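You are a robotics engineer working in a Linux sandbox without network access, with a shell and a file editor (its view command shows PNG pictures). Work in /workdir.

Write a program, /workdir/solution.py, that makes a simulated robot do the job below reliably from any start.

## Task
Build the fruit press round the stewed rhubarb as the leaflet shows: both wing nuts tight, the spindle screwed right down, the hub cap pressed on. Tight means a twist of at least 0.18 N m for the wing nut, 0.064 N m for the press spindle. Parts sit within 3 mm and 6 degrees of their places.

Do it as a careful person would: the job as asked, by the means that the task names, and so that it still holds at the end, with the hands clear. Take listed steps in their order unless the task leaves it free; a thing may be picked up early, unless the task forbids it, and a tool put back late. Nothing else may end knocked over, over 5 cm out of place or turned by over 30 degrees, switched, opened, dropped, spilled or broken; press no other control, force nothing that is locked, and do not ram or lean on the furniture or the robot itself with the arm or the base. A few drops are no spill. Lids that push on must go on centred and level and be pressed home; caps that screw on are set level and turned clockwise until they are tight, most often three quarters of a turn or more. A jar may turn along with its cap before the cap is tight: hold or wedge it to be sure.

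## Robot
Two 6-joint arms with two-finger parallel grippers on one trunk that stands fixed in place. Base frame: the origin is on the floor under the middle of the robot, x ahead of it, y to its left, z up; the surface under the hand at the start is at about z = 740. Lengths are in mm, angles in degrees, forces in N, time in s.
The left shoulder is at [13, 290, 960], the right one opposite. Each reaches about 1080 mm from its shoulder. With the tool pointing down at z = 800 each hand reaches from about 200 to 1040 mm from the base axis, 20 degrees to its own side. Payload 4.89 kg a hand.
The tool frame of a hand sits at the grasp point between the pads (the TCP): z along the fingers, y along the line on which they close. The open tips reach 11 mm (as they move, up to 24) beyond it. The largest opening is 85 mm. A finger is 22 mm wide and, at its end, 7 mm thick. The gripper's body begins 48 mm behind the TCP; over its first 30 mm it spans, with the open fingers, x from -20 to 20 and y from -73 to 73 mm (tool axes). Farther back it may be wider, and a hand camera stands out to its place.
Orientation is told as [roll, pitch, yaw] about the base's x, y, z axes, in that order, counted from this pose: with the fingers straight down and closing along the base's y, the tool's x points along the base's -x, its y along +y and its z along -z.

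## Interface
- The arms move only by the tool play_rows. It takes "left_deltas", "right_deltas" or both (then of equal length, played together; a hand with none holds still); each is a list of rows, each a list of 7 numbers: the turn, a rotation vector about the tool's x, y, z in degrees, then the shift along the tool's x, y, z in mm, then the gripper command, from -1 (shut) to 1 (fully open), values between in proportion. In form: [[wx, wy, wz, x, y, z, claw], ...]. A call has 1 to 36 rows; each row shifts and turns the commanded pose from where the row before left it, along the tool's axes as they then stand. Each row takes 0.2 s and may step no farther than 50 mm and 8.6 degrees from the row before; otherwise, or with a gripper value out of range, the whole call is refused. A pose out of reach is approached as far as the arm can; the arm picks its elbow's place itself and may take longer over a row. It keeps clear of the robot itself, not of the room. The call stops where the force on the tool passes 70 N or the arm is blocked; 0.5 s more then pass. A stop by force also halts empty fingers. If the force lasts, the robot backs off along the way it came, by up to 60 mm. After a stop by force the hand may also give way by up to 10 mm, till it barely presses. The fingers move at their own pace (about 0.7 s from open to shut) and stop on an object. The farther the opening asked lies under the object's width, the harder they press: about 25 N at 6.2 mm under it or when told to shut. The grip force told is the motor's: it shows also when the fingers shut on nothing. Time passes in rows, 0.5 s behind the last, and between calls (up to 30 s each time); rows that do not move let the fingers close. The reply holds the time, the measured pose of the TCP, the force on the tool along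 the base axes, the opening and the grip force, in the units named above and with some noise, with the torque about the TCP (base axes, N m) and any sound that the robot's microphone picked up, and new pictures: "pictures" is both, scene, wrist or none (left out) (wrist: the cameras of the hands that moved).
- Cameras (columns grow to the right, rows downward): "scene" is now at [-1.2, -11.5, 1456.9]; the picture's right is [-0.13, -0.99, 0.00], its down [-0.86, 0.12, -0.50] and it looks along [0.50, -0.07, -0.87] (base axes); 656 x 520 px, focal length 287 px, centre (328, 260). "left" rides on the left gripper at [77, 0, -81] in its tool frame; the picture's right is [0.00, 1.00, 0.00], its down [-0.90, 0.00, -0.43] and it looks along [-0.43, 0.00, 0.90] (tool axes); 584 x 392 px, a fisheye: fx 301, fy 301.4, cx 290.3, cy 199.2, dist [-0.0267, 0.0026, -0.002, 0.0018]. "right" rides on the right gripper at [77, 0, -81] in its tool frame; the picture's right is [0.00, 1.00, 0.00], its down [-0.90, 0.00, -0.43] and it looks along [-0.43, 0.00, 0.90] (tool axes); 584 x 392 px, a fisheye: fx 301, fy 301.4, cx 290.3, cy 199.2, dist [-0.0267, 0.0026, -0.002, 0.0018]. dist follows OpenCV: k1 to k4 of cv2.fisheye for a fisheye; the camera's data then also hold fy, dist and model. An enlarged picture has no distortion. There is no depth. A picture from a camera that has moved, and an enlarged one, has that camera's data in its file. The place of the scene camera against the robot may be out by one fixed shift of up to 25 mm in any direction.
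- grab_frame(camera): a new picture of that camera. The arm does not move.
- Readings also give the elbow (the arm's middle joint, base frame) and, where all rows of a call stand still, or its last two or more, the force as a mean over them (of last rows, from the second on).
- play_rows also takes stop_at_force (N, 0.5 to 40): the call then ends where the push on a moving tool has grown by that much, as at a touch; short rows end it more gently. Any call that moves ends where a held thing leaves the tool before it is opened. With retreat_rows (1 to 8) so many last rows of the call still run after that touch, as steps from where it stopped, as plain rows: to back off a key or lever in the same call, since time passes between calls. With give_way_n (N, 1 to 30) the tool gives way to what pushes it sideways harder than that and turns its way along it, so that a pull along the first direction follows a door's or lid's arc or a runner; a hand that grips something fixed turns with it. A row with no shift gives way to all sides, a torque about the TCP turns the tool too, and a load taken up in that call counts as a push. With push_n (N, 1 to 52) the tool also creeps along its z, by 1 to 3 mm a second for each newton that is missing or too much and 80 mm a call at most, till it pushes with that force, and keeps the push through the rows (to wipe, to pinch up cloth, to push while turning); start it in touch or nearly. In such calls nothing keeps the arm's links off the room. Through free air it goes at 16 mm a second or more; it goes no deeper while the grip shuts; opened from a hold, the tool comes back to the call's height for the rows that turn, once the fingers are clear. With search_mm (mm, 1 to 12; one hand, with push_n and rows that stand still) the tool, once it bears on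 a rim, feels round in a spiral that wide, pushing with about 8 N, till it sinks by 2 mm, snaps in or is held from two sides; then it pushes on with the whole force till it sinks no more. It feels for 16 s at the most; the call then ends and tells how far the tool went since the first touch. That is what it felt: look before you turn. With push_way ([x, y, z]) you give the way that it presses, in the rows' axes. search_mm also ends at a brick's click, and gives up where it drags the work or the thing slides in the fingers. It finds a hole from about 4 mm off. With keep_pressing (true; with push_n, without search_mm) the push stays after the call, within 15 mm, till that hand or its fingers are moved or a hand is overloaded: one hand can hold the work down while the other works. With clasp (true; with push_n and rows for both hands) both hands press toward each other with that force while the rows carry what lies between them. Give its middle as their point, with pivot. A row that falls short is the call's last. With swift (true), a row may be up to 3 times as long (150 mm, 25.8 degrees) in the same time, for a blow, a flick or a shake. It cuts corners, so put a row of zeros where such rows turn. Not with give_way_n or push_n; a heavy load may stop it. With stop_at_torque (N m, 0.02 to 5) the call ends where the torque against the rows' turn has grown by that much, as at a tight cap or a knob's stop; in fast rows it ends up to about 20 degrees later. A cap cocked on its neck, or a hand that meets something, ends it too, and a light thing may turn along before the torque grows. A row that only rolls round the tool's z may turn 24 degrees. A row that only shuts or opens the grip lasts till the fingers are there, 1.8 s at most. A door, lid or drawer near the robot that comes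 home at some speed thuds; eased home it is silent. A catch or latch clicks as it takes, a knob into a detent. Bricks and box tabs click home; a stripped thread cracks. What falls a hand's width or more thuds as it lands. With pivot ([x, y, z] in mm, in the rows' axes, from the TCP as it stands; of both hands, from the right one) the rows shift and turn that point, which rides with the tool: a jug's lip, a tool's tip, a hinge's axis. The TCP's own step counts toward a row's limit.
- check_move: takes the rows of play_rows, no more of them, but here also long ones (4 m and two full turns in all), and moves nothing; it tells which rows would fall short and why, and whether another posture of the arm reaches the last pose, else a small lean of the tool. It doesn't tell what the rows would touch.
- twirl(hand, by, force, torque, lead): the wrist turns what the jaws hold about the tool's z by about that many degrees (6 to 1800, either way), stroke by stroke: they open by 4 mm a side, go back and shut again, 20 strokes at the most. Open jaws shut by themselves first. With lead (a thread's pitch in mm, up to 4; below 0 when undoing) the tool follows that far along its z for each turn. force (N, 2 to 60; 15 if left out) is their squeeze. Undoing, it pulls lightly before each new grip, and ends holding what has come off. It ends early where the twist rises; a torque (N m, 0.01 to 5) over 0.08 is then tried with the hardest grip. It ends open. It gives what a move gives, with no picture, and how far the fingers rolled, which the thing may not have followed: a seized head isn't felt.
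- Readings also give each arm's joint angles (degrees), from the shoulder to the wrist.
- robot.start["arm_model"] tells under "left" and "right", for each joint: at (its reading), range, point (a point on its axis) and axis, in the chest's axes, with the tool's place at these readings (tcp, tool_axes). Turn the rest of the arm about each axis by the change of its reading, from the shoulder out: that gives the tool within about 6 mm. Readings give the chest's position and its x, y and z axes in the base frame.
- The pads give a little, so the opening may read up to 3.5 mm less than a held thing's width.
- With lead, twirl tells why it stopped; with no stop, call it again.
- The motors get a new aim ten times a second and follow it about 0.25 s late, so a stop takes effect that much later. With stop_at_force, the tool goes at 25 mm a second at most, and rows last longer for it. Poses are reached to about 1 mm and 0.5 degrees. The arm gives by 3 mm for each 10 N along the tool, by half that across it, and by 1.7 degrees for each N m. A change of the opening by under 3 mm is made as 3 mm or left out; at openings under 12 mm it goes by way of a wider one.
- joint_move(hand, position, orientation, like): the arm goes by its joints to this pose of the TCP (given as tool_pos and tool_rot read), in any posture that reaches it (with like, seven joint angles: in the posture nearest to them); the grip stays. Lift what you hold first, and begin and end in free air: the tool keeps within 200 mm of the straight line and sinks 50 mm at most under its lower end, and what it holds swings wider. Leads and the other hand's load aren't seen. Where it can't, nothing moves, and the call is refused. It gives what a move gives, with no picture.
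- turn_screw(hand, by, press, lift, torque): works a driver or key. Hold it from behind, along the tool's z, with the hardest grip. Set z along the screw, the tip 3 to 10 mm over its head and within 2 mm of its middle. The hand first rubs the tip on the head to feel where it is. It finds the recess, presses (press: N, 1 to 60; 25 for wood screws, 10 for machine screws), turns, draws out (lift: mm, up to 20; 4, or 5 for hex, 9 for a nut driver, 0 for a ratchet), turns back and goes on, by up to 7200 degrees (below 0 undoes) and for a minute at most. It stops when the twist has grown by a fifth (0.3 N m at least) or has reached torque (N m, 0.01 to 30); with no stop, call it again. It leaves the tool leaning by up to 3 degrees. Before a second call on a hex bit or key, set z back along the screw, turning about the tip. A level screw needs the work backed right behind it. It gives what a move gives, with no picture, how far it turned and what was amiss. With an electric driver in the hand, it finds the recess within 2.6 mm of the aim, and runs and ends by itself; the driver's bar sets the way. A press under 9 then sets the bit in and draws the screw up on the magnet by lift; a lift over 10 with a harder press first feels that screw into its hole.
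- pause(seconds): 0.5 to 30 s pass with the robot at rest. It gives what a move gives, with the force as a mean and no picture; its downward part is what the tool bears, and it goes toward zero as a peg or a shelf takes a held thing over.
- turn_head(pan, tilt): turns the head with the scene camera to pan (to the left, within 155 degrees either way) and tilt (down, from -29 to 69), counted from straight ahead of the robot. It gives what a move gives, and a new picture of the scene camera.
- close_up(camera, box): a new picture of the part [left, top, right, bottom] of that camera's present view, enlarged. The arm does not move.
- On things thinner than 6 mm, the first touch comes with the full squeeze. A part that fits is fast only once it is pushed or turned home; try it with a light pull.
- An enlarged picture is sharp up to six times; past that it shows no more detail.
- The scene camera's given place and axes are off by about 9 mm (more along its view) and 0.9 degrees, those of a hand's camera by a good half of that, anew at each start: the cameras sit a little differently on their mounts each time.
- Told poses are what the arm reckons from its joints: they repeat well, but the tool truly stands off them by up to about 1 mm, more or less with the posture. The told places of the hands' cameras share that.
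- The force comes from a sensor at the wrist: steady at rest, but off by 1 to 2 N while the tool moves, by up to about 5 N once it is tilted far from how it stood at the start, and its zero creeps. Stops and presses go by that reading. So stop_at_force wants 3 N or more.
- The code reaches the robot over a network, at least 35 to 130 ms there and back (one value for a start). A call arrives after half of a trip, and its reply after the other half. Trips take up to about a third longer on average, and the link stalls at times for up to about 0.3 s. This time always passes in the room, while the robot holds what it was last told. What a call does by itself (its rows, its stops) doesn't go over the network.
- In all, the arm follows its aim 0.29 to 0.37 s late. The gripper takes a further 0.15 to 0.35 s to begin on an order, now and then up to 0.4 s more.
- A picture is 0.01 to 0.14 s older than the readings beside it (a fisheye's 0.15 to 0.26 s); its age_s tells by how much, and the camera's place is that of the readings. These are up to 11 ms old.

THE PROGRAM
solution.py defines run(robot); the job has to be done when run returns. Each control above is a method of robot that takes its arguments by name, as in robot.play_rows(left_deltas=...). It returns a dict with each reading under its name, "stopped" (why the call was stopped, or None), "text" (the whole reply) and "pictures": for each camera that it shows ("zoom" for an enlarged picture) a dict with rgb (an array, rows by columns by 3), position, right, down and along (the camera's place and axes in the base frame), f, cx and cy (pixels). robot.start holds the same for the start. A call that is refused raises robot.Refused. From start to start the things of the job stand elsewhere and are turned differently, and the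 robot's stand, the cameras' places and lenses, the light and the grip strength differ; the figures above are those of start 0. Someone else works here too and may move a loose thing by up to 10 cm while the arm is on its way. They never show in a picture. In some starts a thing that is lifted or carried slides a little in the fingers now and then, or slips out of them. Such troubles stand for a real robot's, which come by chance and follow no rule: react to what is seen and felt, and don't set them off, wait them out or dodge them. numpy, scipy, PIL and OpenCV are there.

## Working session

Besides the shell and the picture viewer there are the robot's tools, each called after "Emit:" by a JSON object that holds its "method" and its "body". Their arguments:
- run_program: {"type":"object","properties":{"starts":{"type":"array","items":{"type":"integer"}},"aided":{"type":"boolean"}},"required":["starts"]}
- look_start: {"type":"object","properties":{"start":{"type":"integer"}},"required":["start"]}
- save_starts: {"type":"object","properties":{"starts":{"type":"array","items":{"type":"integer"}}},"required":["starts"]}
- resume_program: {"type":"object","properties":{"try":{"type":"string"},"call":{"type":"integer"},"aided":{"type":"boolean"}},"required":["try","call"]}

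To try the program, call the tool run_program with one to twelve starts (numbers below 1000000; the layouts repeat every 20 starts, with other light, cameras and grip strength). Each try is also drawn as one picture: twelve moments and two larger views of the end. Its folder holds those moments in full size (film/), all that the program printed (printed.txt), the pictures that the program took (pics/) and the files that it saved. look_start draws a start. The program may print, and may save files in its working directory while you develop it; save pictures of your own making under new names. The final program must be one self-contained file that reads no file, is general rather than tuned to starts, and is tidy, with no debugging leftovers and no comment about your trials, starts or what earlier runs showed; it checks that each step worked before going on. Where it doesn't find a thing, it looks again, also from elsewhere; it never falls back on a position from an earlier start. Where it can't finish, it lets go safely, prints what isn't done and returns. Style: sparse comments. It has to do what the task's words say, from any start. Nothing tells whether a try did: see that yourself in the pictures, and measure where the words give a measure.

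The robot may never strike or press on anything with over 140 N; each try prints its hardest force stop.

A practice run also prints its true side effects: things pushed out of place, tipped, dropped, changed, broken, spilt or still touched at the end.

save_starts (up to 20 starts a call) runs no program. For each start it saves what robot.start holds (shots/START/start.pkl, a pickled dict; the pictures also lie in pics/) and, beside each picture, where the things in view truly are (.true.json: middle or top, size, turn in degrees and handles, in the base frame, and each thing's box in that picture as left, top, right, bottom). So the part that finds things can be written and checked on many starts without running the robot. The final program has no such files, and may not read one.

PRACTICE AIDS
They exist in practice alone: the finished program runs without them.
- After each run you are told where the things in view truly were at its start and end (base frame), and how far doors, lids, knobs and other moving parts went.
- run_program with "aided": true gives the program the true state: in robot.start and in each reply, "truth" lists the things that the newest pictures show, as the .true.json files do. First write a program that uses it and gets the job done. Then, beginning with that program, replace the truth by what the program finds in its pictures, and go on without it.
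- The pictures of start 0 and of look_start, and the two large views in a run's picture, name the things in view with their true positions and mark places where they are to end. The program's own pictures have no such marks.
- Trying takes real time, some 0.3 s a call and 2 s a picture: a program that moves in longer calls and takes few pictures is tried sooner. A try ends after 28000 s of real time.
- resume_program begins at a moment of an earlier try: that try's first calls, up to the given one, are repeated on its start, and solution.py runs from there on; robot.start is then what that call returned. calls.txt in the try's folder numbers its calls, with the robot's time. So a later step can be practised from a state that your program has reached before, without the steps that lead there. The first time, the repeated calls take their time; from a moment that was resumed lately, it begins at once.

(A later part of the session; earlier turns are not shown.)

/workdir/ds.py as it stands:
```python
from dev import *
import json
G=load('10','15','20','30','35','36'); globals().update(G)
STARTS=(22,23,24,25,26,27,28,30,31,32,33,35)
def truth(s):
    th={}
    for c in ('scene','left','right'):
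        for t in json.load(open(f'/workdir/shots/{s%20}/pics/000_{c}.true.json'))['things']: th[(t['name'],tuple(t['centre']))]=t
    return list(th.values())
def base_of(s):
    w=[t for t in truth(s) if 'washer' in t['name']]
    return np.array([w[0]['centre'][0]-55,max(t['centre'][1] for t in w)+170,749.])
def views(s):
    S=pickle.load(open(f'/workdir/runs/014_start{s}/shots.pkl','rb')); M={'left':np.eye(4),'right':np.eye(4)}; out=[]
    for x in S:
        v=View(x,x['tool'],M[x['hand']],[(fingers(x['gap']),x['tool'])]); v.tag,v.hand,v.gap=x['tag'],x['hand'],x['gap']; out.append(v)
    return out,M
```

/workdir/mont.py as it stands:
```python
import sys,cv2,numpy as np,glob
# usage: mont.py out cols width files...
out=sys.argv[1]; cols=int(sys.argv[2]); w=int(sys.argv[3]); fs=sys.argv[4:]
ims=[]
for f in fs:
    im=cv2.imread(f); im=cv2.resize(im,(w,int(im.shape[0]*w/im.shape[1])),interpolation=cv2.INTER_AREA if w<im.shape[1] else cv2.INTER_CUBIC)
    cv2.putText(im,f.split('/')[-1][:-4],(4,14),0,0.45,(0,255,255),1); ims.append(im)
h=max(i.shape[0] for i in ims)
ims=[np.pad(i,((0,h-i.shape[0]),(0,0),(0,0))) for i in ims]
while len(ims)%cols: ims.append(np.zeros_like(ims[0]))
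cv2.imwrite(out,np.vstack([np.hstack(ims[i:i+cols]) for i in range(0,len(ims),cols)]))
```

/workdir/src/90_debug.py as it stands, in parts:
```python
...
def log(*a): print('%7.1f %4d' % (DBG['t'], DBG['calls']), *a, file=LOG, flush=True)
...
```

View /workdir/runs/017_start78/film.png

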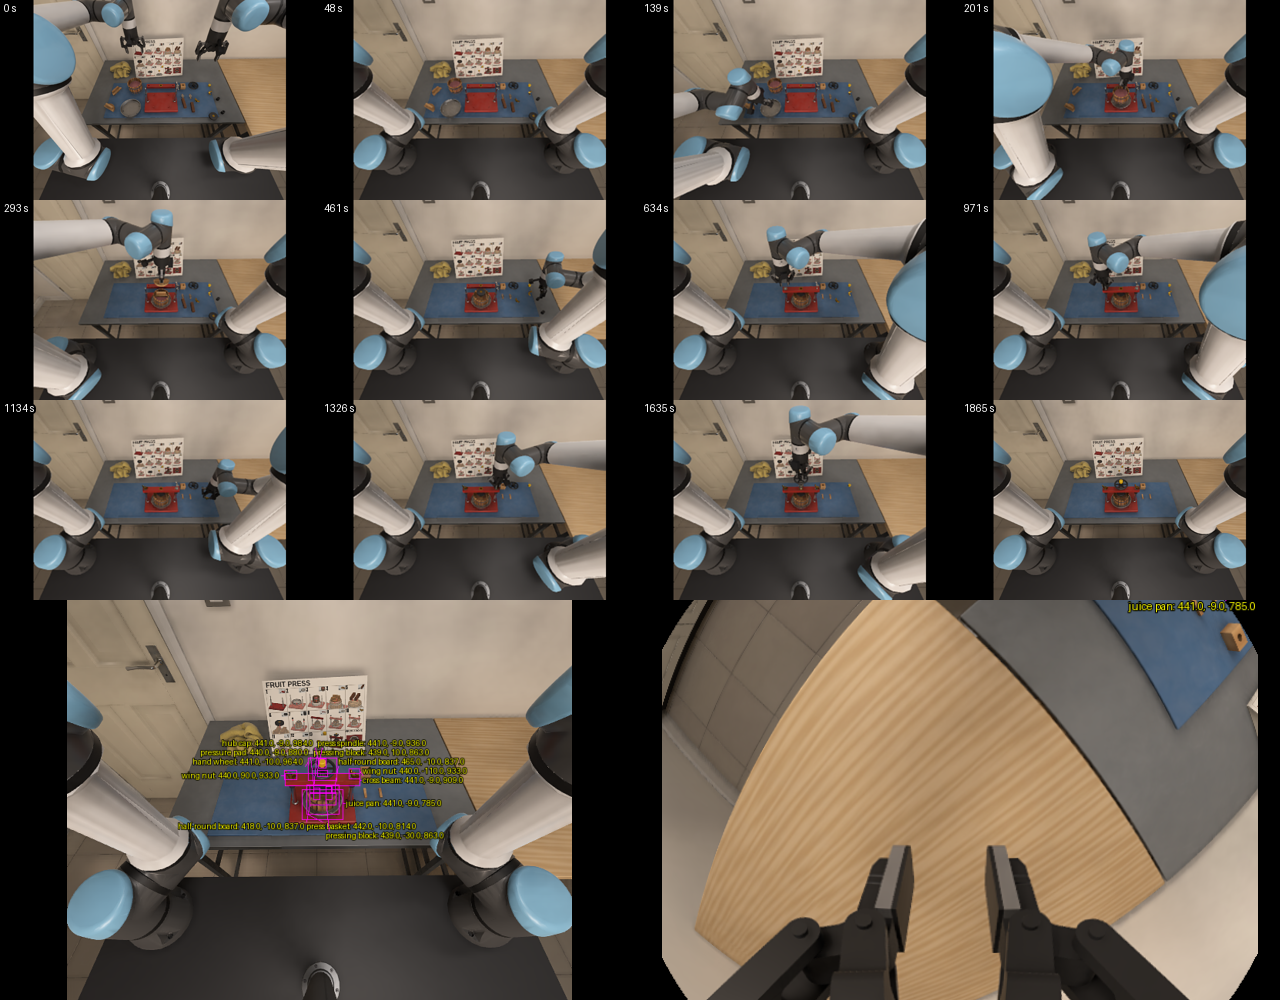

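```bash
cd /workdir && cat > lg.sh <<'E'
#!/bin/bash
# lg.sh RUN START FROM TO [width] : log lines by call number
awk -v a=$3 -v b=$4 '{c=substr($0,9,4)+0} c>=a&&c<=b' runs/$1_start$2/log.txt | grep -v "  found" | sed -e 's/^ *[0-9.]* *//; s/stopped in row//; s/ ([a-z]* hand)//; s/, /,/g; s/  */ /g; s/{} //; s/; the commanded pose is now.*//; s/stop_at_//g; s/(the readings are from after the stop)//' -e "s/'//g" | cut -c1-${5:-150}
E
./lg.sh 017 78 442 468; echo ...; ./lg.sh 017 78 525 578
```

```text
442 . r 5 [457.2,-289.6,796.3] [0.2,0.2,132.9] F [-0.2,0.1,0.0] T [-0.05,-0.02,0.0] gap 41.2 19.9 
442 - put right
443 hold 0.95 shift [ 0.3 -0.1 -0. ] turn [-0. 0.2 0.1] gap 41.2
445 . r 36 [482.5,-318.5,850.6] [0.9,63.4,-106.2] F [0.1,1.3,-0.3] T [-0.12,-0.01,0.01] gap 41.2 20.0 
446 . r 6 [482.2,-318.4,790.7] [1.0,63.4,-106.0] F [-0.5,1.7,0.0] T [-0.19,-0.01,-0.08] gap 41.2 19.7 
447 hold 0.99 shift [ 0. 0. -0.2] turn [0.1 0.2 0. ] gap 41.2
447 - lower right
448 . r 3 [482.1,-318.4,783.0] [0.0,63.3,-107.0] F [-0.2,1.0,0.1] T [-0.13,-0.01,0.01] gap 41.2 19.7 
449 . r 3 [482.1,-318.3,777.3] [0.2,62.8,-106.7] F [0.4,0.8,-0.1] T [-0.09,0.02,0.08] gap 41.2 19.4 
450 . r 3 {force: 4} [482.1,-318.3,769.6] [-0.2,63.1,-107.0] F [0.7,0.3,2.3] T [-0.08,0.0,0.03] gap 16.4 21.3 STOP 3: the held thing left the tool
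451 . r 1 [482.0,-318.2,769.6] [-0.1,63.0,-106.9] F [-0.2,0.9,0.1] T [-0.1,0.01,0.01] gap 49.2 0.1 
452 . r 5 [472.6,-348.0,785.5] [-0.1,63.0,-106.9] F [-0.4,1.5,-0.3] T [-0.07,-0.03,-0.05] gap 49.2 0.0 
452 - locate right
454 . r 13 [485.2,-342.6,839.5] [-0.3,25.2,-90.3] F [-0.3,0.7,-0.1] T [-0.13,-0.05,0.03] gap 85.2 0.1 
457 . r 14 [475.6,-291.7,844.8] [-0.5,-9.6,-59.7] F [0.0,-0.4,0.2] T [0.05,0.0,0.02] gap 85.2 0.0 
458 inspect wing nut 0.93 [ 481.4 -319.5 749.3] tilt 0.5 yaw 63.5 moved 6.6 118.6 miss 411.5 -181.0 0.5
458 - pick right
458 plan right pinch [ 0. 0. 17.] facing 0 lean 0 depth 8.5 [ 481.2 -319.3 780.2] tilt 179.5 yaw 153.5
460 . r 14 [481.3,-318.9,800.8] [-0.5,-0.3,-26.6] F [0.2,0.1,0.9] T [-0.04,0.04,0.04] gap 49.2 0.1 
461 last look 0.97 [ 481.6 -319.7 749.3] tilt 0.5 yaw 63.4 moved 0.3 0.1
462 . r 3 [481.4,-319.8,793.1] [-0.5,-0.3,-26.6] F [-0.2,0.1,0.8] T [-0.05,-0.01,0.05] gap 49.2 0.0 
463 . r 4 {force: 3.5} [481.4,-319.4,780.0] [0.2,-0.5,-26.6] F [0.1,-0.4,0.4] T [0.04,0.02,0.03] gap 49.2 0.1 
464 . r 1 [481.3,-319.4,780.0] [0.2,-0.5,-26.6] F [0.2,-0.2,0.5] T [0.02,0.05,0.03] gap 45.2 0.1 
465 . r 1 [481.3,-319.4,779.9] [0.2,-0.5,-26.6] F [-0.1,-0.6,0.6] T [0.08,0.0,0.04] gap 42.0 4.0 
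466 . r 1 [481.3,-319.4,780.0] [0.2,-0.5,-26.6] F [-0.3,-0.3,0.9] T [0.03,-0.01,0.04] gap 42.0 20.2 
466 - lift right
467 . r 5 [481.7,-319.3,804.9] [0.2,-0.5,-26.6] F [0.4,-0.2,-0.7] T [0.01,0.06,0.03] gap 42.0 20.0 
467 - put right
468 hold 0.97 shift [ 0.1 0.1 -0. ] turn [0. 0.7 0.1] gap 42.0
...
525 . r 8 [440.1,90.1,952.1] [-0.2,-0.1,145.8] F [0.5,0.2,0.7] T [-0.05,0.12,0.04] gap 52.0 0.1 
526 . r 3 [440.1,89.9,953.5] [-0.3,0.0,145.2] F [0.9,0.0,-0.1] T [-0.03,0.14,0.03] gap 52.0 0.0 
527 . r 0 {seconds: 0.5} [440.1,89.9,953.5] [-0.3,0.0,145.2] F [1.0,-0.3,0.0] T [0.01,0.16,0.03] gap 52.0 0.1 
528 . r 1 [440.2,89.8,953.6] [-0.1,0.1,145.2] F [1.6,-0.1,0.8] T [-0.07,0.16,0.02] gap 16.8 21.9 
529 . r 2 {push_n: 2,torque: 0.128} [440.1,89.7,953.5] [-0.1,0.1,108.2] F [0.4,-0.5,3.0] T [0.0,0.08,0.05] gap 16.8 22.0 
530 . r 24 {push_n: 2,torque: 0.128} [439.9,90.1,953.0] [-0.1,0.1,-34.8] F [1.0,0.8,0.3] T [-0.06,0.06,0.05] gap 16.8 22.7 
531 . r 1 [439.9,90.1,953.0] [-0.1,0.1,-34.8] F [0.6,0.0,0.5] T [-0.04,0.1,0.02] gap 52.0 0.1 
531 - take_for_turning right
532 . r 8 [439.8,90.0,953.0] [0.1,0.0,145.3] F [0.3,0.0,0.6] T [-0.05,0.04,0.03] gap 52.0 0.0 
533 . r 3 [439.7,90.3,952.0] [0.1,0.0,145.1] F [0.2,-0.3,0.6] T [0.0,0.04,0.04] gap 52.0 0.1 
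534 . r 0 {seconds: 0.5} [439.7,90.3,952.0] [0.1,0.0,145.1] F [0.3,-0.1,0.7] T [-0.03,0.04,0.04] gap 52.0 0.1 
535 . r 1 [439.7,90.4,952.0] [0.0,0.0,145.4] F [0.4,-0.3,0.7] T [0.05,0.04,0.05] gap 16.8 22.4 
536 . r 30 {push_n: 2,torque: 0.128} [439.9,90.0,951.1] [0.0,-0.1,-34.6] F [-0.2,0.2,0.6] T [-0.02,0.0,0.07] gap 16.8 21.6 
537 . r 1 [439.9,90.0,951.1] [0.1,-0.1,-34.6] F [0.2,0.1,0.4] T [-0.03,0.04,0.04] gap 52.0 0.0 
537 - take_for_turning right
538 . r 8 [440.0,90.0,951.1] [-0.2,0.0,145.6] F [0.5,-0.5,0.3] T [0.03,0.09,0.02] gap 52.0 0.1 
539 . r 3 [439.9,90.0,950.7] [-0.2,0.0,145.5] F [0.4,-0.4,0.3] T [0.02,0.06,0.02] gap 52.0 0.1 
540 . r 0 {seconds: 0.5} [439.9,90.0,950.7] [-0.3,0.0,145.5] F [0.6,-0.5,0.4] T [0.04,0.1,0.03] gap 52.0 0.1 
541 . r 1 [439.6,90.2,951.4] [0.0,0.2,145.5] F [-0.3,0.8,0.8] T [0.01,-0.01,0.0] gap 16.8 21.5 
542 . r 30 {push_n: 2,torque: 0.128} [439.9,90.0,950.8] [-0.1,0.2,-34.7] F [0.1,-0.4,2.9] T [0.0,0.05,0.06] gap 16.8 21.4 
543 . r 1 [440.1,89.9,949.8] [-0.1,0.2,-34.8] F [0.3,0.3,0.5] T [-0.05,0.05,0.03] gap 52.0 0.0 
543 - take_for_turning right
544 . r 8 [440.0,89.9,949.9] [0.1,0.1,145.5] F [0.1,0.6,0.1] T [-0.11,0.04,0.02] gap 52.0 0.1 
545 . r 3 [440.2,89.9,951.1] [0.1,0.1,145.4] F [0.1,0.5,0.1] T [-0.09,0.03,0.02] gap 52.0 0.2 
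546 . r 0 {seconds: 0.5} [440.2,89.9,951.1] [0.1,0.1,145.4] F [0.3,0.3,0.2] T [-0.07,0.05,0.01] gap 52.0 0.0 
547 . r 1 [440.3,90.0,951.1] [0.1,0.1,145.4] F [0.2,0.6,0.0] T [-0.09,0.04,0.01] gap 16.8 21.8 
548 . r 30 {push_n: 2,torque: 0.128} [439.8,90.1,950.5] [0.1,0.1,-34.6] F [0.6,0.3,0.2] T [-0.03,0.1,0.06] gap 16.8 21.7 
549 . r 1 [439.8,90.1,950.5] [0.1,0.1,-34.6] F [0.3,0.0,-0.1] T [-0.04,0.08,0.03] gap 52.0 0.2 
549 - take_for_turning right
550 . r 8 [439.6,90.1,950.0] [0.3,0.0,145.5] F [0.1,0.2,0.6] T [-0.05,0.03,0.04] gap 52.0 0.0 
551 . r 3 [439.6,90.0,950.1] [-0.1,-0.3,145.5] F [0.9,0.3,0.7] T [-0.07,0.13,0.04] gap 52.0 0.1 
552 . r 0 {seconds: 0.5} [439.6,90.0,950.0] [-0.1,-0.3,145.5] F [0.5,0.5,0.5] T [-0.08,0.06,0.03] gap 52.0 0.1 
553 . r 1 [439.8,90.1,950.0] [-0.3,-0.1,145.4] F [1.0,-0.1,0.6] T [-0.05,0.02,0.01] gap 16.8 21.9 
554 . r 30 {push_n: 2,torque: 0.128} [439.9,90.1,949.3] [-0.1,-0.4,55.2] F [0.5,0.6,0.8] T [-0.11,0.08,-0.1] gap 15.6 21.5 STOP 17: the torque grew by
554 - tighten right
555 . r 0 {seconds: 0.5} [439.9,90.0,949.3] [-0.1,-0.4,55.8] F [-0.4,0.2,0.5] T [-0.1,0.08,-0.06] gap 15.9 21.8 
556 . r 1 [439.9,90.1,949.3] [-0.1,-0.4,53.5] F [0.4,0.2,0.8] T [-0.03,0.05,0.14] gap 15.6 21.8 
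557 . r 0 {seconds: 0.5} [439.9,90.1,949.3] [-0.1,-0.4,53.5] F [0.4,-0.2,0.8] T [0.0,0.07,0.12] gap 15.6 21.6 
558 . r 1 [439.9,90.1,949.3] [-0.1,-0.4,50.5] F [0.5,0.4,0.6] T [-0.1,0.05,0.21] gap 15.9 21.4 
559 . r 0 {seconds: 0.5} [439.9,90.1,949.3] [-0.1,-0.4,50.4] F [0.5,0.7,1.0] T [-0.15,0.0,0.15] gap 15.9 21.2 
560 . r 1 [439.9,90.1,949.3] [-0.1,-0.4,47.7] F [0.2,0.0,0.5] T [-0.02,0.04,0.24] gap 15.9 21.9 
561 . r 0 {seconds: 0.5} [439.9,90.1,949.3] [-0.1,-0.4,47.5] F [-0.2,-1.2,1.8] T [0.05,0.1,0.15] gap 15.9 21.7 
562 . r 1 [439.8,90.1,949.3] [-0.1,-0.4,44.6] F [0.6,-0.1,1.0] T [-0.04,0.11,0.28] gap 15.9 21.1 
563 . r 0 {seconds: 0.5} [439.8,90.0,949.3] [-0.1,-0.4,44.5] F [0.7,0.4,1.0] T [-0.04,0.05,0.22] gap 15.9 22.3 
564 . r 1 [439.9,90.1,949.3] [-0.1,-0.4,41.8] F [0.5,-0.1,0.6] T [-0.02,0.05,0.34] gap 15.9 22.3 
565 . r 0 {seconds: 0.5} [439.9,90.1,949.3] [-0.1,-0.4,41.6] F [1.3,0.3,0.8] T [-0.04,0.13,0.25] gap 15.9 21.6 
566 . r 1 [439.9,90.1,949.3] [-0.1,-0.4,38.9] F [0.4,-0.7,0.9] T [0.04,0.07,0.4] gap 16.4 21.8 
567 . r 0 {seconds: 0.5} [439.9,90.1,949.3] [-0.1,-0.4,38.6] F [1.1,0.1,0.7] T [-0.05,0.13,0.3] gap 16.4 22.0 
568 . r 1 [439.9,90.1,949.3] [-0.1,-0.4,38.1] F [0.4,-0.4,0.8] T [0.03,0.07,0.03] gap 52.4 0.0 
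569 . r 5 [439.8,89.8,989.5] [-0.1,-0.4,38.1] F [0.3,-0.3,0.0] T [0.01,0.06,0.02] gap 52.4 0.0 
571 . r 19 [464.7,65.3,1013.4] [0.3,25.4,-44.0] F [-0.5,0.2,0.2] T [-0.06,-0.07,0.03] gap 85.2 0.0 
574 . r 13 [423.3,98.4,1019.1] [0.5,-9.5,-29.4] F [1.1,-0.1,0.2] T [0.0,0.18,0.01] gap 85.2 0.0 
575 inspect wing nut 0.90 [439.9 89.7 922.1] tilt 2.1 yaw 65.7 moved 0.6 153.3 miss 0.2 -8.2 2.1
575 === STEP 13 wing nut wall 1522 cpu 100
575 - locate right
577 . r 22 [567.7,-390.1,838.8] [0.0,25.3,15.9] F [0.4,-0.4,1.7] T [0.03,-0.04,0.02] gap 85.2 0.1 
577 TROUBLE in inspect : the arm fell short
577 - recover right
577 - locate right
```

```bash
cd /workdir && grep -ho "STOP.*" runs/017_start*/log.txt | sed -e 's/row [0-9]*/row/; s/(left hand)//; s/(right hand)//; s/[0-9.]\+/N/g' | sort | uniq -c | sort -rn | cut -c1-260; ./lg.sh 017 78 753 894 | grep -v "take_for\|seconds\|\. r 8 \|\. r 1 " | cut -c1-150 | head -90
```

```text
     95 STOP stopped in row : the force on the tool changed by as much as was asked; the commanded pose now lies on the row's line, as far along as t 
     13 STOP stopped in row : the force on the tool changed by as much as was asked; the commanded pose now lies on the row's line, as far along as  
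     10 STOP stopped in row : the force on the tool changed by as much as was asked; the commanded pose now lies on the row's line, as far along as th 
      5 STOP stopped in row : the torque grew by the amount asked; the commanded pose is now the measured one 
      4 STOP stopped in row : the held thing left the tool; the commanded pose is now the measured one 
      2 STOP stopped in row : the force on the tool passed its limit at N N (the readings are from after the stop); the commanded pose is now the me 
      1 STOP stopped in row : it sank and bears again, or is held from two sides; the commanded pose is now the measured one ['the right tool went since the first touch: [N, N, -N]']
      1 STOP stopped in row : it sank and bears again, or is held from two sides; the commanded pose is now the measured one ['the right tool went since the first touch: [N, -N, -N]']
755 . r 13 [581.6,-120.1,870.9] [0.0,-9.4,-59.5] F [0.4,0.2,0.6] T [-0.02,0.08,-0.01] gap 85.2 0.0 
756 inspect spindle 0.63 [ 645.4 -141.6 764.2] tilt 89.8 yaw -83.7 moved 2.3 1.4 miss 208.9 -189.4 89.8
756 - pick right
756 plan right pinch [ 0. 0. 34.] facing 180 lean 24 depth 6 [ 619.1 -144.5 781.2] tilt 156.0 yaw -173.7
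758 . r 20 [631.6,-141.3,809.0] [0.1,24.1,6.9] F [0.3,-0.4,1.9] T [0.02,-0.04,-0.01] gap 20.0 0.0 
759 last look 0.60 [ 645.7 -141.8 764.2] tilt 89.8 yaw -83.7 moved 0.3 0.0
760 . r 4 [623.7,-144.4,792.3] [0.1,24.1,6.4] F [0.6,-0.1,2.3] T [-0.02,-0.04,0.02] gap 20.0 0.0 
761 . r 3 {force: 3.5} [620.0,-144.4,781.3] [0.1,24.1,6.4] F [0.2,-0.9,1.7] T [0.07,-0.05,-0.01] gap 20.0 0.1 
762 - lift right
763 . r 7 [619.2,-144.6,826.3] [0.1,24.0,6.4] F [0.4,0.0,0.0] T [-0.03,-0.04,0.04] gap 13.2 21.7 
763 - put right
764 hold 0.73 shift [ 0. -0.1 0.1] turn [-0.1 0.4 0.2] gap 13.2
766 . r 14 [505.8,-330.8,797.2] [0.0,23.5,6.4] F [-0.2,-0.3,-0.2] T [-0.01,-0.11,0.03] gap 13.2 21.7 
767 hold 0.78 shift [ 0.1 0.2 -0.3] turn [-0.3 -0.2 0.7] gap 13.2
767 - lower right
768 . r 3 [506.9,-330.7,790.5] [0.1,23.9,7.4] F [0.1,-0.3,0.4] T [-0.01,-0.12,0.03] gap 13.2 21.6 
769 . r 3 [506.7,-330.9,783.8] [0.1,23.9,7.4] F [0.2,-0.7,0.0] T [0.04,-0.1,-0.02] gap 13.2 21.3 
770 . r 3 {force: 4} [506.8,-330.3,781.2] [0.1,23.9,7.4] F [0.6,0.9,1.9] T [-0.01,-0.05,0.02] gap 13.2 22.3 STOP 3: the force on the tool changed by a
772 . r 5 [521.0,-328.7,813.7] [0.1,24.0,7.4] F [0.2,-0.1,0.3] T [-0.03,0.02,0.02] gap 19.6 0.0 
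772 - locate right
774 . r 12 [520.3,-333.1,871.4] [0.2,25.7,-0.1] F [0.5,-0.8,1.2] T [0.03,-0.01,-0.01] gap 85.2 0.0 
777 . r 13 [453.4,-324.3,872.5] [0.0,-9.3,-15.1] F [1.4,0.2,0.3] T [-0.03,0.23,-0.03] gap 85.2 0.1 
778 inspect spindle 0.66 [ 532.3 -328.4 764.2] tilt 90.1 yaw -83.3 moved 0.7 0.4 miss 327.0 -189.8 90.2
778 - pick right
778 plan right pinch [ 0. 0. 56.] facing 180 lean -12 depth 7 [ 473.2 -335.3 780.4] tilt 168.0 yaw -173.3
780 . r 13 [466.9,-336.0,811.5] [0.2,-11.9,6.6] F [0.4,0.2,0.1] T [-0.05,0.07,0.01] gap 37.2 0.1 
781 last look 0.66 [ 532.4 -327.9 764.2] tilt 90.2 yaw -83.0 moved 0.5 0.3
782 . r 4 [470.8,-336.0,791.9] [-0.3,-11.8,7.2] F [-0.1,0.3,0.5] T [-0.05,0.02,0.01] gap 37.2 0.1 
783 . r 3 {force: 3.5} [473.3,-335.0,780.7] [0.2,-11.9,6.6] F [0.8,0.2,0.5] T [-0.05,0.15,0.03] gap 37.2 0.1 
784 - lift right
785 . r 5 [473.1,-334.8,806.1] [0.2,-11.9,6.6] F [0.5,0.2,-1.6] T [-0.03,0.08,0.01] gap 29.6 21.8 
785 - put right
786 hold 0.72 shift [-0.1 -0.1 -0.1] turn [-0. 0.3 -0.1] gap 29.6
788 . r 26 [591.3,-173.9,860.1] [-3.6,77.7,86.2] F [0.9,-1.5,0.8] T [0.32,0.14,-0.08] gap 29.6 21.9 
789 hold 0.72 shift [-0. 0.1 -0. ] turn [0. 1.4 0.1] gap 29.6
789 - lower right
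790 . r 3 [589.5,-173.0,851.9] [-1.1,76.7,88.7] F [1.3,-1.4,0.7] T [0.32,0.12,-0.13] gap 29.6 21.6 
791 . r 3 [590.8,-174.3,846.2] [-1.1,76.7,88.7] F [1.5,-1.5,0.6] T [0.3,0.15,-0.16] gap 29.6 21.6 
792 . r 11 {force: 5} [590.7,-173.4,810.9] [-1.3,76.7,88.5] F [0.7,-1.3,4.0] T [0.33,0.09,-0.07] gap 29.6 21.7 STOP 11: the force on the tool changed 
794 . r 5 [590.7,-139.6,819.2] [-1.2,76.8,88.6] F [1.4,-2.1,1.9] T [0.28,0.14,-0.18] gap 37.2 0.0 
794 - locate right
796 . r 19 [620.7,-172.3,905.8] [0.0,25.9,30.0] F [0.5,-1.5,1.0] T [0.18,0.05,-0.09] gap 84.8 0.0 
799 . r 28 [607.6,-161.4,906.3] [-0.1,-9.4,-119.9] F [1.0,-0.3,1.7] T [0.03,0.14,-0.01] gap 84.8 0.1 
800 inspect spindle 0.86 [ 589.8 -189.9 751.2] tilt 1.2 yaw -0.0 moved 0.9 1.1 miss 234.1 -154.6 1.2
800 - pick right
800 plan right pinch [ 0. 0. 56.] facing 330 lean 0 depth 7 [ 591. -188.9 823.9] tilt 178.8 yaw 60.0
802 . r 11 [592.5,-188.7,869.2] [-0.5,-1.3,-119.9] F [0.7,0.6,0.7] T [-0.13,0.11,0.03] gap 37.2 0.1 
803 last look 0.81 [ 589.6 -189.9 751.2] tilt 1.1 yaw -0.1 moved 0.2 0.1
804 . r 5 [590.6,-188.7,835.2] [-0.5,-0.9,-120.3] F [0.9,0.1,1.3] T [-0.05,0.14,0.03] gap 37.2 0.3 
805 . r 3 {force: 3.5} [590.9,-188.9,824.2] [-0.5,-0.9,-119.9] F [0.5,-0.4,0.9] T [0.04,0.09,0.04] gap 37.2 0.1 
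806 - lift right
807 . r 7 [590.6,-188.9,869.0] [-0.5,-0.9,-119.8] F [1.0,-0.3,-1.2] T [0.0,0.19,0.01] gap 30.0 21.9 
807 - put right
808 hold 0.76 shift [ 0. 0.1 -0.1] turn [-1.1 -0.8 -0. ] gap 30.0
810 . r 36 [468.2,-34.4,1019.3] [-1.0,-0.2,116.2] F [1.0,0.2,-1.1] T [-0.04,0.17,0.04] gap 30.0 22.0 
811 . r 12 [439.2,-11.0,1008.7] [-1.4,0.9,160.2] F [0.7,0.0,0.2] T [-0.03,0.12,0.03] gap 30.0 21.7 
812 hold 0.70 shift [0.1 0.1 0. ] turn [-0.4 -0.1 -0. ] gap 30.0
812 - lower right
813 . r 3 [439.4,-11.0,1003.3] [-1.4,0.9,160.7] F [0.8,0.7,-0.9] T [-0.12,0.14,0.02] gap 30.0 22.1 
814 . r 3 [439.4,-10.0,996.4] [-1.4,0.9,160.2] F [0.8,0.0,-0.1] T [-0.02,0.12,0.04] gap 30.0 21.7 
815 . r 6 {force: 6} [440.0,-9.7,979.3] [-1.3,0.9,160.2] F [0.5,-0.3,-1.0] T [0.01,0.04,0.04] gap 30.0 21.8 STOP 6: the force on the tool changed by a
815 - start_thread right
816 . r 36 {push_n: 5,torque: 0.15} [440.5,-9.9,976.2] [-1.3,0.9,-135.1] F [0.1,-0.4,3.9] T [-0.03,0.07,0.04] gap 30.0 21.5 
817 . r 4 [440.4,-9.9,976.3] [-1.3,0.9,-135.2] F [0.8,0.1,-11.6] T [-0.01,0.07,0.01] gap 30.0 22.4 
818 . r 3 [440.4,-9.9,976.3] [-1.3,0.9,-135.2] F [-0.2,-0.4,-2.9] T [-0.05,0.08,0.02] gap 30.0 21.5 
820 . r 5 [440.2,-11.1,1011.7] [-1.3,0.9,-135.2] F [0.9,-0.1,0.4] T [-0.01,0.16,0.02] gap 37.2 0.0 
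820 - locate right
822 . r 11 [415.5,-34.1,1057.6] [-0.4,25.4,-134.9] F [0.8,0.8,0.1] T [-0.1,0.12,0.03] gap 85.2 0.0 
825 . r 30 [411.6,-26.0,1058.6] [0.3,-9.2,30.0] F [0.6,0.2,0.0] T [-0.04,0.11,0.04] gap 85.2 0.1 
826 inspect spindle 0.77 [441. -9.2 902.8] tilt 0.8 yaw -15.4 moved 0.9 0.7 miss 0.8 -3.0 0.8
826 - screw_down right
828 . r 27 [439.4,-10.2,1014.8] [0.0,-0.2,164.9] F [0.5,0.3,1.2] T [-0.06,0.09,0.01] gap 42.4 0.1 
829 . r 4 [439.7,-9.9,1000.6] [0.0,-0.2,164.4] F [0.8,0.1,0.9] T [-0.06,0.14,0.02] gap 42.4 0.0 
830 . r 7 {force: 4} [440.0,-9.9,975.7] [-0.1,-0.1,164.4] F [0.7,0.1,1.2] T [-0.04,0.14,0.02] gap 42.4 0.1 
833 . r 13 {push_n: 2,torque: 0.064} [440.0,-9.7,972.9] [-0.1,-0.1,-135.7] F [-0.1,0.3,1.1] T [-0.05,0.1,0.05] gap 29.6 21.8 
835 . r 13 [440.0,-9.7,973.1] [-0.1,0.0,164.3] F [0.4,0.0,0.6] T [-0.03,0.08,0.04] gap 42.0 0.0 
836 . r 3 [440.1,-9.6,973.1] [-0.1,0.0,164.2] F [0.6,-0.2,0.7] T [0.01,0.1,0.04] gap 42.0 0.0 
839 . r 13 {push_n: 2,torque: 0.064} [440.3,-9.5,969.9] [-0.1,0.0,-135.4] F [0.7,0.6,1.3] T [-0.1,0.11,0.06] gap 30.0 21.6 
841 . r 13 [440.4,-9.4,970.1] [0.1,-0.1,164.8] F [0.6,-0.1,0.3] T [-0.02,0.06,0.03] gap 42.4 0.0 
842 . r 3 [439.4,-10.3,970.0] [0.1,-0.1,164.7] F [0.6,0.3,0.8] T [-0.07,0.09,0.02] gap 42.4 0.0 
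845 . r 13 {push_n: 2,torque: 0.064} [439.9,-9.9,966.9] [0.0,0.0,-135.4] F [1.3,2.0,1.0] T [0.0,0.16,0.02] gap 30.0 21.2 
847 . r 13 [439.8,-10.2,967.0] [-0.1,0.0,164.2] F [1.2,0.6,0.5] T [-0.1,0.19,0.02] gap 42.4 0.0 
848 . r 3 [439.7,-10.4,967.9] [-0.1,0.0,164.7] F [1.2,0.4,0.8] T [-0.07,0.21,0.01] gap 42.4 0.0 
851 . r 13 {push_n: 2,torque: 0.064} [440.2,-10.1,965.5] [0.3,-0.2,-73.1] F [1.8,-0.3,1.4] T [-0.05,0.15,0.02] gap 30.0 21.9 STOP 12: the torque grew 
851 - tighten right
870 . r 5 [440.2,-10.0,1005.0] [0.3,-0.2,-93.2] F [0.9,-0.3,0.1] T [0.03,0.16,0.03] gap 42.4 0.1 
870 TROUBLE in screw_down : the arm fell short
870 - recover right
870 - locate right
872 . r 12 [449.5,-42.3,1048.3] [0.2,25.5,-75.0] F [0.1,1.0,0.8] T [-0.19,0.02,0.06] gap 85.2 0.0 
```

```bash
cd /workdir && ./lg.sh 017 78 851 960 | cut -c1-135 | grep -v "^[0-9]* - \(locate\|recover\|lift\|put\|pick\)" | awk 'NR<23 || NR>27'
```

```text
851 . r 13 {push_n: 2,torque: 0.064} [440.2,-10.1,965.5] [0.3,-0.2,-73.1] F [1.8,-0.3,1.4] T [-0.05,0.15,0.02] gap 30.0 21.9 STOP 12: t
851 - tighten right
852 . r 0 {seconds: 0.5} [440.3,-10.1,965.5] [0.2,-0.2,-69.2] F [1.6,-1.4,1.2] T [-0.03,0.07,0.01] gap 30.0 21.7 
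853 . r 1 [440.2,-10.1,965.5] [0.3,-0.2,-72.2] F [0.9,-0.3,0.0] T [-0.04,0.13,0.07] gap 30.0 21.7 
854 . r 0 {seconds: 0.5} [440.2,-10.1,965.5] [0.3,-0.2,-72.2] F [0.8,-0.5,0.1] T [0.01,0.16,0.07] gap 30.0 21.4 
855 . r 1 [440.2,-10.1,965.5] [0.3,-0.2,-75.1] F [0.2,0.9,0.8] T [-0.17,0.07,0.1] gap 30.0 22.4 
856 . r 0 {seconds: 0.5} [440.2,-10.1,965.5] [0.3,-0.2,-75.1] F [0.4,0.6,0.5] T [-0.11,0.09,0.09] gap 30.0 21.9 
857 . r 1 [440.2,-10.1,965.4] [0.3,-0.2,-78.1] F [0.7,0.5,1.4] T [-0.1,0.13,0.1] gap 30.0 22.0 
858 . r 0 {seconds: 0.5} [440.2,-10.1,965.4] [0.3,-0.2,-78.1] F [0.8,0.2,1.6] T [-0.06,0.15,0.08] gap 30.0 22.0 
859 . r 1 [440.2,-10.1,965.4] [0.3,-0.2,-81.0] F [0.6,0.3,0.5] T [-0.06,0.15,0.1] gap 30.0 21.7 
860 . r 0 {seconds: 0.5} [440.1,-10.1,965.4] [0.3,-0.2,-81.0] F [0.5,0.4,0.6] T [-0.07,0.11,0.09] gap 30.0 22.1 
861 . r 1 [440.1,-10.1,965.4] [0.3,-0.2,-83.9] F [0.6,0.0,0.9] T [-0.03,0.13,0.13] gap 30.0 21.1 
862 . r 0 {seconds: 0.5} [440.1,-10.1,965.4] [0.3,-0.2,-83.9] F [0.2,0.3,0.6] T [-0.07,0.09,0.1] gap 30.0 21.8 
863 . r 1 [440.1,-10.1,965.3] [0.3,-0.2,-87.1] F [0.5,0.0,0.3] T [-0.05,0.12,0.14] gap 30.0 21.1 
864 . r 0 {seconds: 0.5} [440.1,-10.1,965.3] [0.3,-0.2,-87.1] F [0.6,0.1,0.4] T [-0.04,0.13,0.12] gap 30.0 21.5 
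865 . r 1 [440.0,-10.1,965.3] [0.3,-0.2,-89.9] F [0.5,0.4,0.3] T [-0.06,0.12,0.14] gap 30.0 21.9 
866 . r 0 {seconds: 0.5} [440.0,-10.1,965.3] [0.3,-0.2,-89.9] F [0.2,0.2,0.4] T [-0.06,0.08,0.12] gap 30.0 22.0 
867 . r 1 [440.0,-10.2,965.3] [0.3,-0.2,-93.1] F [0.7,0.0,0.5] T [-0.05,0.18,0.18] gap 30.0 21.7 
868 . r 0 {seconds: 0.5} [440.0,-10.1,965.3] [0.3,-0.2,-93.2] F [0.8,0.0,0.3] T [-0.05,0.17,0.17] gap 30.0 21.7 
869 . r 1 [440.0,-10.2,965.3] [0.3,-0.2,-93.2] F [0.7,0.1,0.4] T [-0.03,0.13,0.04] gap 42.4 0.0 
870 . r 5 [440.2,-10.0,1005.0] [0.3,-0.2,-93.2] F [0.9,-0.3,0.1] T [0.03,0.16,0.03] gap 42.4 0.1 
870 TROUBLE in screw_down : the arm fell short
878 . r 35 [439.6,-9.7,1003.2] [0.0,0.0,172.7] F [0.9,0.5,0.9] T [-0.09,0.14,0.01] gap 42.4 0.1 
879 . r 4 [439.8,-10.4,988.3] [0.0,0.0,172.7] F [0.9,0.5,0.9] T [-0.09,0.17,0.03] gap 42.4 0.0 
880 . r 7 {force: 4} [439.7,-10.2,962.5] [0.0,0.0,172.7] F [0.7,0.1,1.1] T [-0.03,0.16,0.02] gap 42.4 0.1 
881 . r 0 {seconds: 0.5} [439.7,-10.2,962.7] [0.0,0.0,172.7] F [0.6,0.0,1.0] T [-0.02,0.15,0.01] gap 42.4 0.2 
882 . r 1 [439.8,-9.7,962.8] [-0.1,0.0,172.7] F [1.3,2.8,1.0] T [0.02,0.17,0.02] gap 29.6 21.3 
883 . r 5 {push_n: 2,torque: 0.064} [439.8,-9.5,962.9] [-0.1,0.0,171.9] F [0.7,1.0,1.3] T [-0.05,0.15,-0.1] gap 30.0 21.5 STOP 2: the t
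883 - tighten right
884 . r 0 {seconds: 0.5} [439.8,-9.5,962.9] [-0.1,0.0,172.2] F [0.6,0.6,1.0] T [-0.03,0.11,-0.09] gap 30.0 22.1 
885 . r 1 [439.8,-9.5,962.9] [-0.1,0.0,169.3] F [1.2,0.2,0.6] T [-0.04,0.2,0.15] gap 30.0 21.9 
886 . r 0 {seconds: 0.5} [439.8,-9.5,962.9] [-0.1,0.0,169.3] F [1.1,0.4,0.6] T [-0.08,0.19,0.14] gap 30.0 21.9 
887 . r 1 [439.8,-9.5,962.9] [-0.1,0.0,169.3] F [1.3,0.1,0.7] T [-0.05,0.23,0.03] gap 42.4 0.1 
888 . r 5 [439.7,-9.4,1002.8] [-0.1,0.0,169.3] F [1.0,-0.1,1.0] T [-0.01,0.16,0.02] gap 42.4 0.1 
890 . r 12 [410.5,7.3,1045.4] [0.1,25.4,150.3] F [1.4,-0.2,-0.2] T [0.04,0.21,-0.03] gap 85.2 0.0 
893 . r 14 [457.4,-37.6,1044.9] [-0.1,-9.7,120.4] F [0.4,0.7,0.9] T [-0.14,0.09,0.05] gap 85.2 0.0 
894 inspect spindle 0.81 [440.7 -8.9 890.2] tilt 0.8 yaw -101.0 moved 1.1 1.1 miss 0.7 -15.5 0.8
894 === STEP 15 hand wheel wall 2541 cpu 147
896 . r 16 [609.1,-248.0,863.3] [0.1,25.3,90.2] F [1.2,-0.7,0.8] T [0.11,0.21,-0.07] gap 85.2 0.0 
899 . r 14 [625.5,-309.7,864.6] [-0.2,-9.6,120.5] F [0.0,0.6,0.2] T [-0.12,0.02,0.04] gap 85.2 0.1 
900 inspect hand wheel 0.70 [ 607.7 -283.2 748. ] tilt 0.4 yaw 11.8 moved 1.2 1.8 miss 320.6 -203.8 18.3
900 plan right pinch [ 0. 0. 16.] facing 210 lean 0 depth 6 [ 607.7 -283.4 782. ] tilt 179.6 yaw -48.2
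902 . r 13 [609.0,-281.9,801.2] [-0.2,-0.7,132.0] F [0.9,-0.2,0.7] T [0.01,0.17,0.03] gap 33.2 0.0 
903 last look 0.70 [ 607.3 -283. 748. ] tilt 0.6 yaw 11.7 moved 0.4 0.2
904 . r 3 [606.8,-284.2,793.7] [-0.6,-0.3,132.0] F [0.6,0.1,0.6] T [-0.02,0.13,0.02] gap 33.2 0.1 
905 . r 3 {force: 3.5} [607.4,-283.1,782.0] [-0.5,-0.3,131.5] F [0.8,-0.1,0.6] T [-0.01,0.13,0.03] gap 33.2 0.1 
906 . r 1 [607.6,-282.8,782.0] [-0.1,-0.3,131.5] F [0.6,0.2,0.7] T [-0.04,0.2,0.0] gap 25.6 21.9 
907 . r 5 [607.7,-283.0,807.4] [-0.1,-0.3,131.5] F [0.5,-0.2,0.0] T [-0.01,0.12,0.01] gap 25.6 21.8 
908 hold 0.68 shift [-0.5 -0.2 -0. ] turn [ 0.2 -0.4 -0.3] gap 25.6
910 . r 19 [441.0,-7.8,1034.5] [0.7,0.6,149.2] F [0.7,0.0,0.6] T [-0.04,0.13,0.03] gap 25.6 21.8 
911 hold 0.64 shift [-0. 0.3 0.2] turn [-0.7 -0.4 -0.1] gap 25.6
911 - lower right
912 . r 3 [440.2,-10.3,1026.9] [-0.3,1.0,149.2] F [0.7,0.3,0.4] T [-0.07,0.13,0.03] gap 25.6 22.0 
913 . r 3 [440.2,-10.4,1022.5] [-0.2,1.0,149.7] F [0.7,0.1,0.3] T [-0.03,0.13,0.02] gap 25.6 22.0 
914 . r 11 {force: 12.0} [439.5,-9.6,986.9] [-0.3,1.0,149.7] F [0.3,-0.1,1.2] T [0.04,0.05,0.02] gap 25.6 21.4 STOP 11: the force on th
915 . r 1 [439.5,-9.6,986.9] [-0.2,1.0,149.7] F [0.2,-0.4,0.9] T [0.04,0.05,0.03] gap 34.0 0.0 
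916 . r 5 [438.4,-9.4,1021.7] [-0.2,1.0,149.7] F [0.8,0.2,0.3] T [-0.05,0.13,0.01] gap 34.0 0.1 
918 . r 11 [409.5,8.1,1068.2] [0.0,25.3,150.3] F [1.4,0.3,-0.6] T [-0.08,0.18,-0.05] gap 85.2 0.1 
921 . r 13 [462.0,-31.7,1068.8] [0.2,-9.2,135.4] F [0.3,0.6,0.6] T [-0.12,0.09,0.05] gap 85.2 0.0 
922 inspect hand wheel 0.60 [439.8 -9. 952.6] tilt 0.3 yaw 30.6 moved 0.5 0.3 miss 1.0 0.8 0.7
922 === STEP 16 hub cap wall 2592 cpu 150
924 . r 21 [631.8,-392.7,828.8] [-0.2,25.7,45.1] F [0.5,-0.4,1.2] T [0.05,0.06,0.0] gap 85.2 0.0 
927 . r 22 [618.7,-424.0,835.4] [0.0,-9.4,150.3] F [0.6,0.3,0.5] T [-0.08,0.1,0.04] gap 85.2 0.0 
928 inspect hub cap 0.98 [ 606. -417.9 748.8] tilt 0.7 yaw -0.0 moved 0.6 3.5 miss 440.4 -225.0 0.7
928 plan right pinch [0. 0. 7.] facing 240 lean 0 depth 4.5 [ 606.3 -418.1 775.5] tilt 179.3 yaw -30.0
930 . r 13 [608.3,-418.2,796.8] [0.2,-0.8,150.3] F [0.9,-0.6,1.0] T [0.05,0.16,0.03] gap 30.0 0.0 
931 last look 0.90 [ 606. -417.8 748.8] tilt 0.7 yaw -0.0 moved 0.1 0.0
932 . r 3 [606.5,-418.1,787.7] [0.0,-0.6,149.9] F [0.8,-0.3,0.2] T [0.05,0.14,0.01] gap 30.0 0.0 
933 . r 4 {force: 3.5} [606.5,-418.1,775.9] [0.0,-0.6,149.9] F [0.8,-0.4,0.9] T [0.03,0.16,0.03] gap 30.0 0.1 
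934 . r 1 [606.5,-418.0,775.3] [0.0,-0.6,149.9] F [0.7,-0.1,0.9] T [-0.01,0.14,0.05] gap 22.0 21.4 
935 . r 5 [605.9,-417.8,800.2] [0.0,-0.6,149.9] F [0.0,-0.2,0.1] T [0.01,0.03,0.0] gap 22.0 22.7 
936 hold 0.87 shift [-0.3 -0.3 -0.2] turn [ 0. -0.5 0. ] gap 22.0
938 . r 20 [440.3,-9.2,1025.4] [0.0,0.6,-165.3] F [0.8,-0.3,0.3] T [0.01,0.14,0.04] gap 22.0 21.8 
939 hold 0.85 shift [-0.1 0.1 -0.1] turn [ 0. -0.3 0. ] gap 22.0
939 - lower right
940 . r 3 [440.4,-10.2,1020.3] [0.0,0.6,-164.8] F [0.3,-0.2,0.2] T [0.01,0.09,0.04] gap 22.0 22.3 
941 . r 3 [440.8,-10.3,1013.9] [0.1,1.1,-165.3] F [0.2,-0.4,1.2] T [0.04,0.06,0.02] gap 22.0 21.4 
942 . r 6 {force: 20} [440.8,-9.5,1000.3] [0.1,1.4,-165.3] F [-0.9,-1.1,14.6] T [-0.05,0.16,0.04] gap 22.0 22.1 
943 . r 1 [440.8,-9.5,1000.4] [0.1,1.4,-165.3] F [0.5,0.1,0.8] T [-0.02,0.1,0.03] gap 29.1 0.1 
944 . r 5 [440.0,-10.4,1029.6] [-0.1,1.0,-165.3] F [0.1,0.0,-0.1] T [-0.02,0.05,0.03] gap 29.1 0.2 
946 . r 15 [410.6,8.2,1052.8] [-0.4,25.6,149.7] F [1.6,0.0,-0.1] T [0.01,0.25,-0.06] gap 85.2 0.0 
949 . r 13 [449.4,-18.4,1059.7] [-0.1,-9.1,135.0] F [0.4,-0.2,0.3] T [-0.01,0.06,0.03] gap 85.2 0.1 
950 inspect hub cap 0.93 [440.5 -9.6 977.4] tilt 1.6 yaw 44.8 moved 3.3 2.0 miss 0.9 3.6 1.6
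950 - press_home right
952 . r 11 [441.1,-9.6,1040.3] [-0.3,-0.1,139.9] F [0.5,-0.2,0.5] T [0.0,0.09,0.02] gap 0.0 18.4 
953 . r 1 [441.1,-9.6,1040.3] [-0.3,-0.1,139.9] F [0.5,-0.3,0.6] T [0.02,0.09,0.02] gap 0.0 16.9 
954 . r 4 [440.6,-9.6,1020.4] [0.1,0.2,139.9] F [0.7,0.1,0.8] T [-0.03,0.12,0.01] gap 0.0 17.7 
955 . r 3 {force: 5} [440.5,-9.9,1016.3] [0.1,0.2,139.9] F [0.0,-0.1,1.5] T [0.0,0.04,0.03] gap 0.0 12.6 STOP 3: the force on the tool 
956 . r 10 {push_n: 50} [440.2,-9.4,1014.5] [-0.4,0.4,139.9] F [-7.0,-6.5,49.8] T [-0.2,0.34,0.02] gap 0.0 12.2 [heard: snap]
957 . r 6 [440.5,-9.7,1042.6] [-0.1,0.1,139.9] F [0.7,-0.2,0.4] T [0.03,0.14,0.01] gap 0.0 18.0 
957 TROUBLE in press_home : the arm fell short
958 . r 1 [440.6,-9.6,1042.5] [0.3,0.4,139.9] F [0.6,-0.2,0.2] T [0.01,0.1,0.02] gap 30.0 0.0 
960 . r 11 [410.4,8.1,1056.1] [0.3,25.8,150.4] F [1.4,-0.1,0.1] T [0.0,0.23,-0.04] gap 85.2 0.1 
```

```bash
cd /workdir && ./lg.sh 017 78 957 1060 | grep "inspect\|push_n\|force: 5" | cut -c1-150 | head -9; ls runs/017_start78/ | grep -v "^[ov]0\|^[ov]1\|state"; python3 mont.py pics/m.png 4 400 runs/017_start78/o0946*jpg runs/017_start78/o0947*jpg runs/017_start78/o0950*jpg runs/017_start78/o0961*jpg runs/017_start78/o0964*jpg runs/017_start78/o0894*jpg runs/017_start78/o0891*jpg runs/017_start78/o0922*jpg runs/017_start78/o0919*jpg 2>&1 | tail -1; cat tune.py
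```

```text
964 inspect hub cap 0.94 [440.3 -9.5 976.5] tilt 0.5 yaw 44.7 moved 0.9 2.0 miss 0.6 2.8 0.5
969 . r 3 {force: 5} [439.9,-9.9,1015.3] [0.2,-0.3,120.2] F [0.3,0.1,1.8] T [-0.02,0.05,0.03] gap 0.0 12.3 STOP 3: the force on the tool changed by as
970 . r 10 {push_n: 50} [440.1,-9.7,1014.5] [-0.5,-0.2,120.3] F [-7.5,-6.7,50.2] T [-0.2,0.23,0.06] gap 0.0 12.1 
978 inspect hub cap 0.93 [440.5 -9.4 975.8] tilt 1.2 yaw 44.8 moved 0.8 0.7 miss 0.8 2.0 1.2
983 . r 3 {force: 5} [440.3,-9.8,1015.3] [0.3,-0.1,120.2] F [0.4,0.1,2.2] T [-0.01,0.08,0.02] gap 0.0 12.1 STOP 3: the force on the tool changed by as
984 . r 10 {push_n: 50} [440.5,-9.7,1014.6] [-0.3,0.0,120.2] F [-7.2,-6.6,50.8] T [-0.16,0.29,0.02] gap 0.0 11.7 
992 inspect hub cap 0.94 [440.5 -9.3 976.2] tilt 0.5 yaw 44.7 moved 0.4 1.0 miss 0.9 2.4 0.5
997 . r 3 {force: 5} [440.1,-10.0,1015.0] [0.2,0.2,119.8] F [0.6,0.1,2.3] T [-0.01,0.12,0.01] gap 0.0 11.8 STOP 3: the force on the tool changed by as
998 . r 10 {push_n: 50} [440.0,-9.9,1014.5] [-0.8,0.2,119.8] F [-7.6,-7.6,50.4] T [-0.05,0.26,0.03] gap 0.0 11.8 
calls.txt
film
film.png
log.txt
pics
printed.txt
solution.py
AttributeError: 'NoneType' object has no attribute 'shape'
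from ds import *
def strength(view,blur=1.2):
    if not hasattr(view,'ten'):
        image=cv2.GaussianBlur(view.image,(0,0),blur); gain=1/(image.mean(2,keepdims=True)+40)/8
        gx,gy=cv2.Sobel(image,-1,1,0)*gain,cv2.Sobel(image,-1,0,1)*gain
        view.ten=np.dstack([(gx*gx).sum(2),2*(gx*gy).sum(2),(gy*gy).sum(2)])
    return view.ten
def tune(make,p,sights,slack,rounds=4,reach=1.2,verbose=True):
    """Gauss-Newton on shape numbers and poses together (nearest-edge association by projection)."""
    from scipy.spatial import cKDTree
    p=np.array(p,float)
    for it in range(rounds):
        sh=make(p); n=len(p); m=len(sights); rows=[]
        alt=[make(p+0.2*e) for e in np.eye(n)]
        for i,(T,vs) in enumerate(sights):
            for v in vs:
                P,uv,normal,slope=v.outline(sh,T)
                if len(P)<5: continue
                sc=v.scale(apply(T,sh.middle)); off,clear=v.edge_offsets(uv,normal,max(2,reach*sc))
                pull=np.einsum('ni,nij->nj',normal,slope)/sc
                J=np.zeros((len(P),n+6*m)); J[:,n+6*i:n+6*i+6]=np.c_[pull,np.cross(P-apply(T,sh.middle),pull)]
                for k,a in enumerate(alt):
                    Q,tq=a.edges(apply(inv(T),v.eye)); Q=apply(T,Q); tq=tq@T[:3,:3].T
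                    d,j=cKDTree(Q).query(P); dv=Q[j]-P; dv-=tq[j]*np.sum(dv*tq[j],1)[:,None]
                    g=np.sum(dv*pull,1)/0.2; J[:,k]=np.where(np.linalg.norm(dv,axis=1)<0.35,g,0)
                rows.append((J,off/sc,clear))
        st=np.diag(np.r_[np.full(n,1.),np.tile(np.r_[slack[:3],np.radians(slack[3:])],m)]**-2.)
        d=robust_step(*map(np.concatenate,zip(*rows)),st,np.zeros(n+6*m),reach)
        p+=d[:n]
        for i,s in enumerate(sights): s[0]=nudged(s[0],d[n+6*i:n+6*i+6],apply(s[0],sh.middle))
        if verbose: print(it,p,np.mean([support(vs,make(p),T) for T,vs in sights]).round(3))
    return p
```

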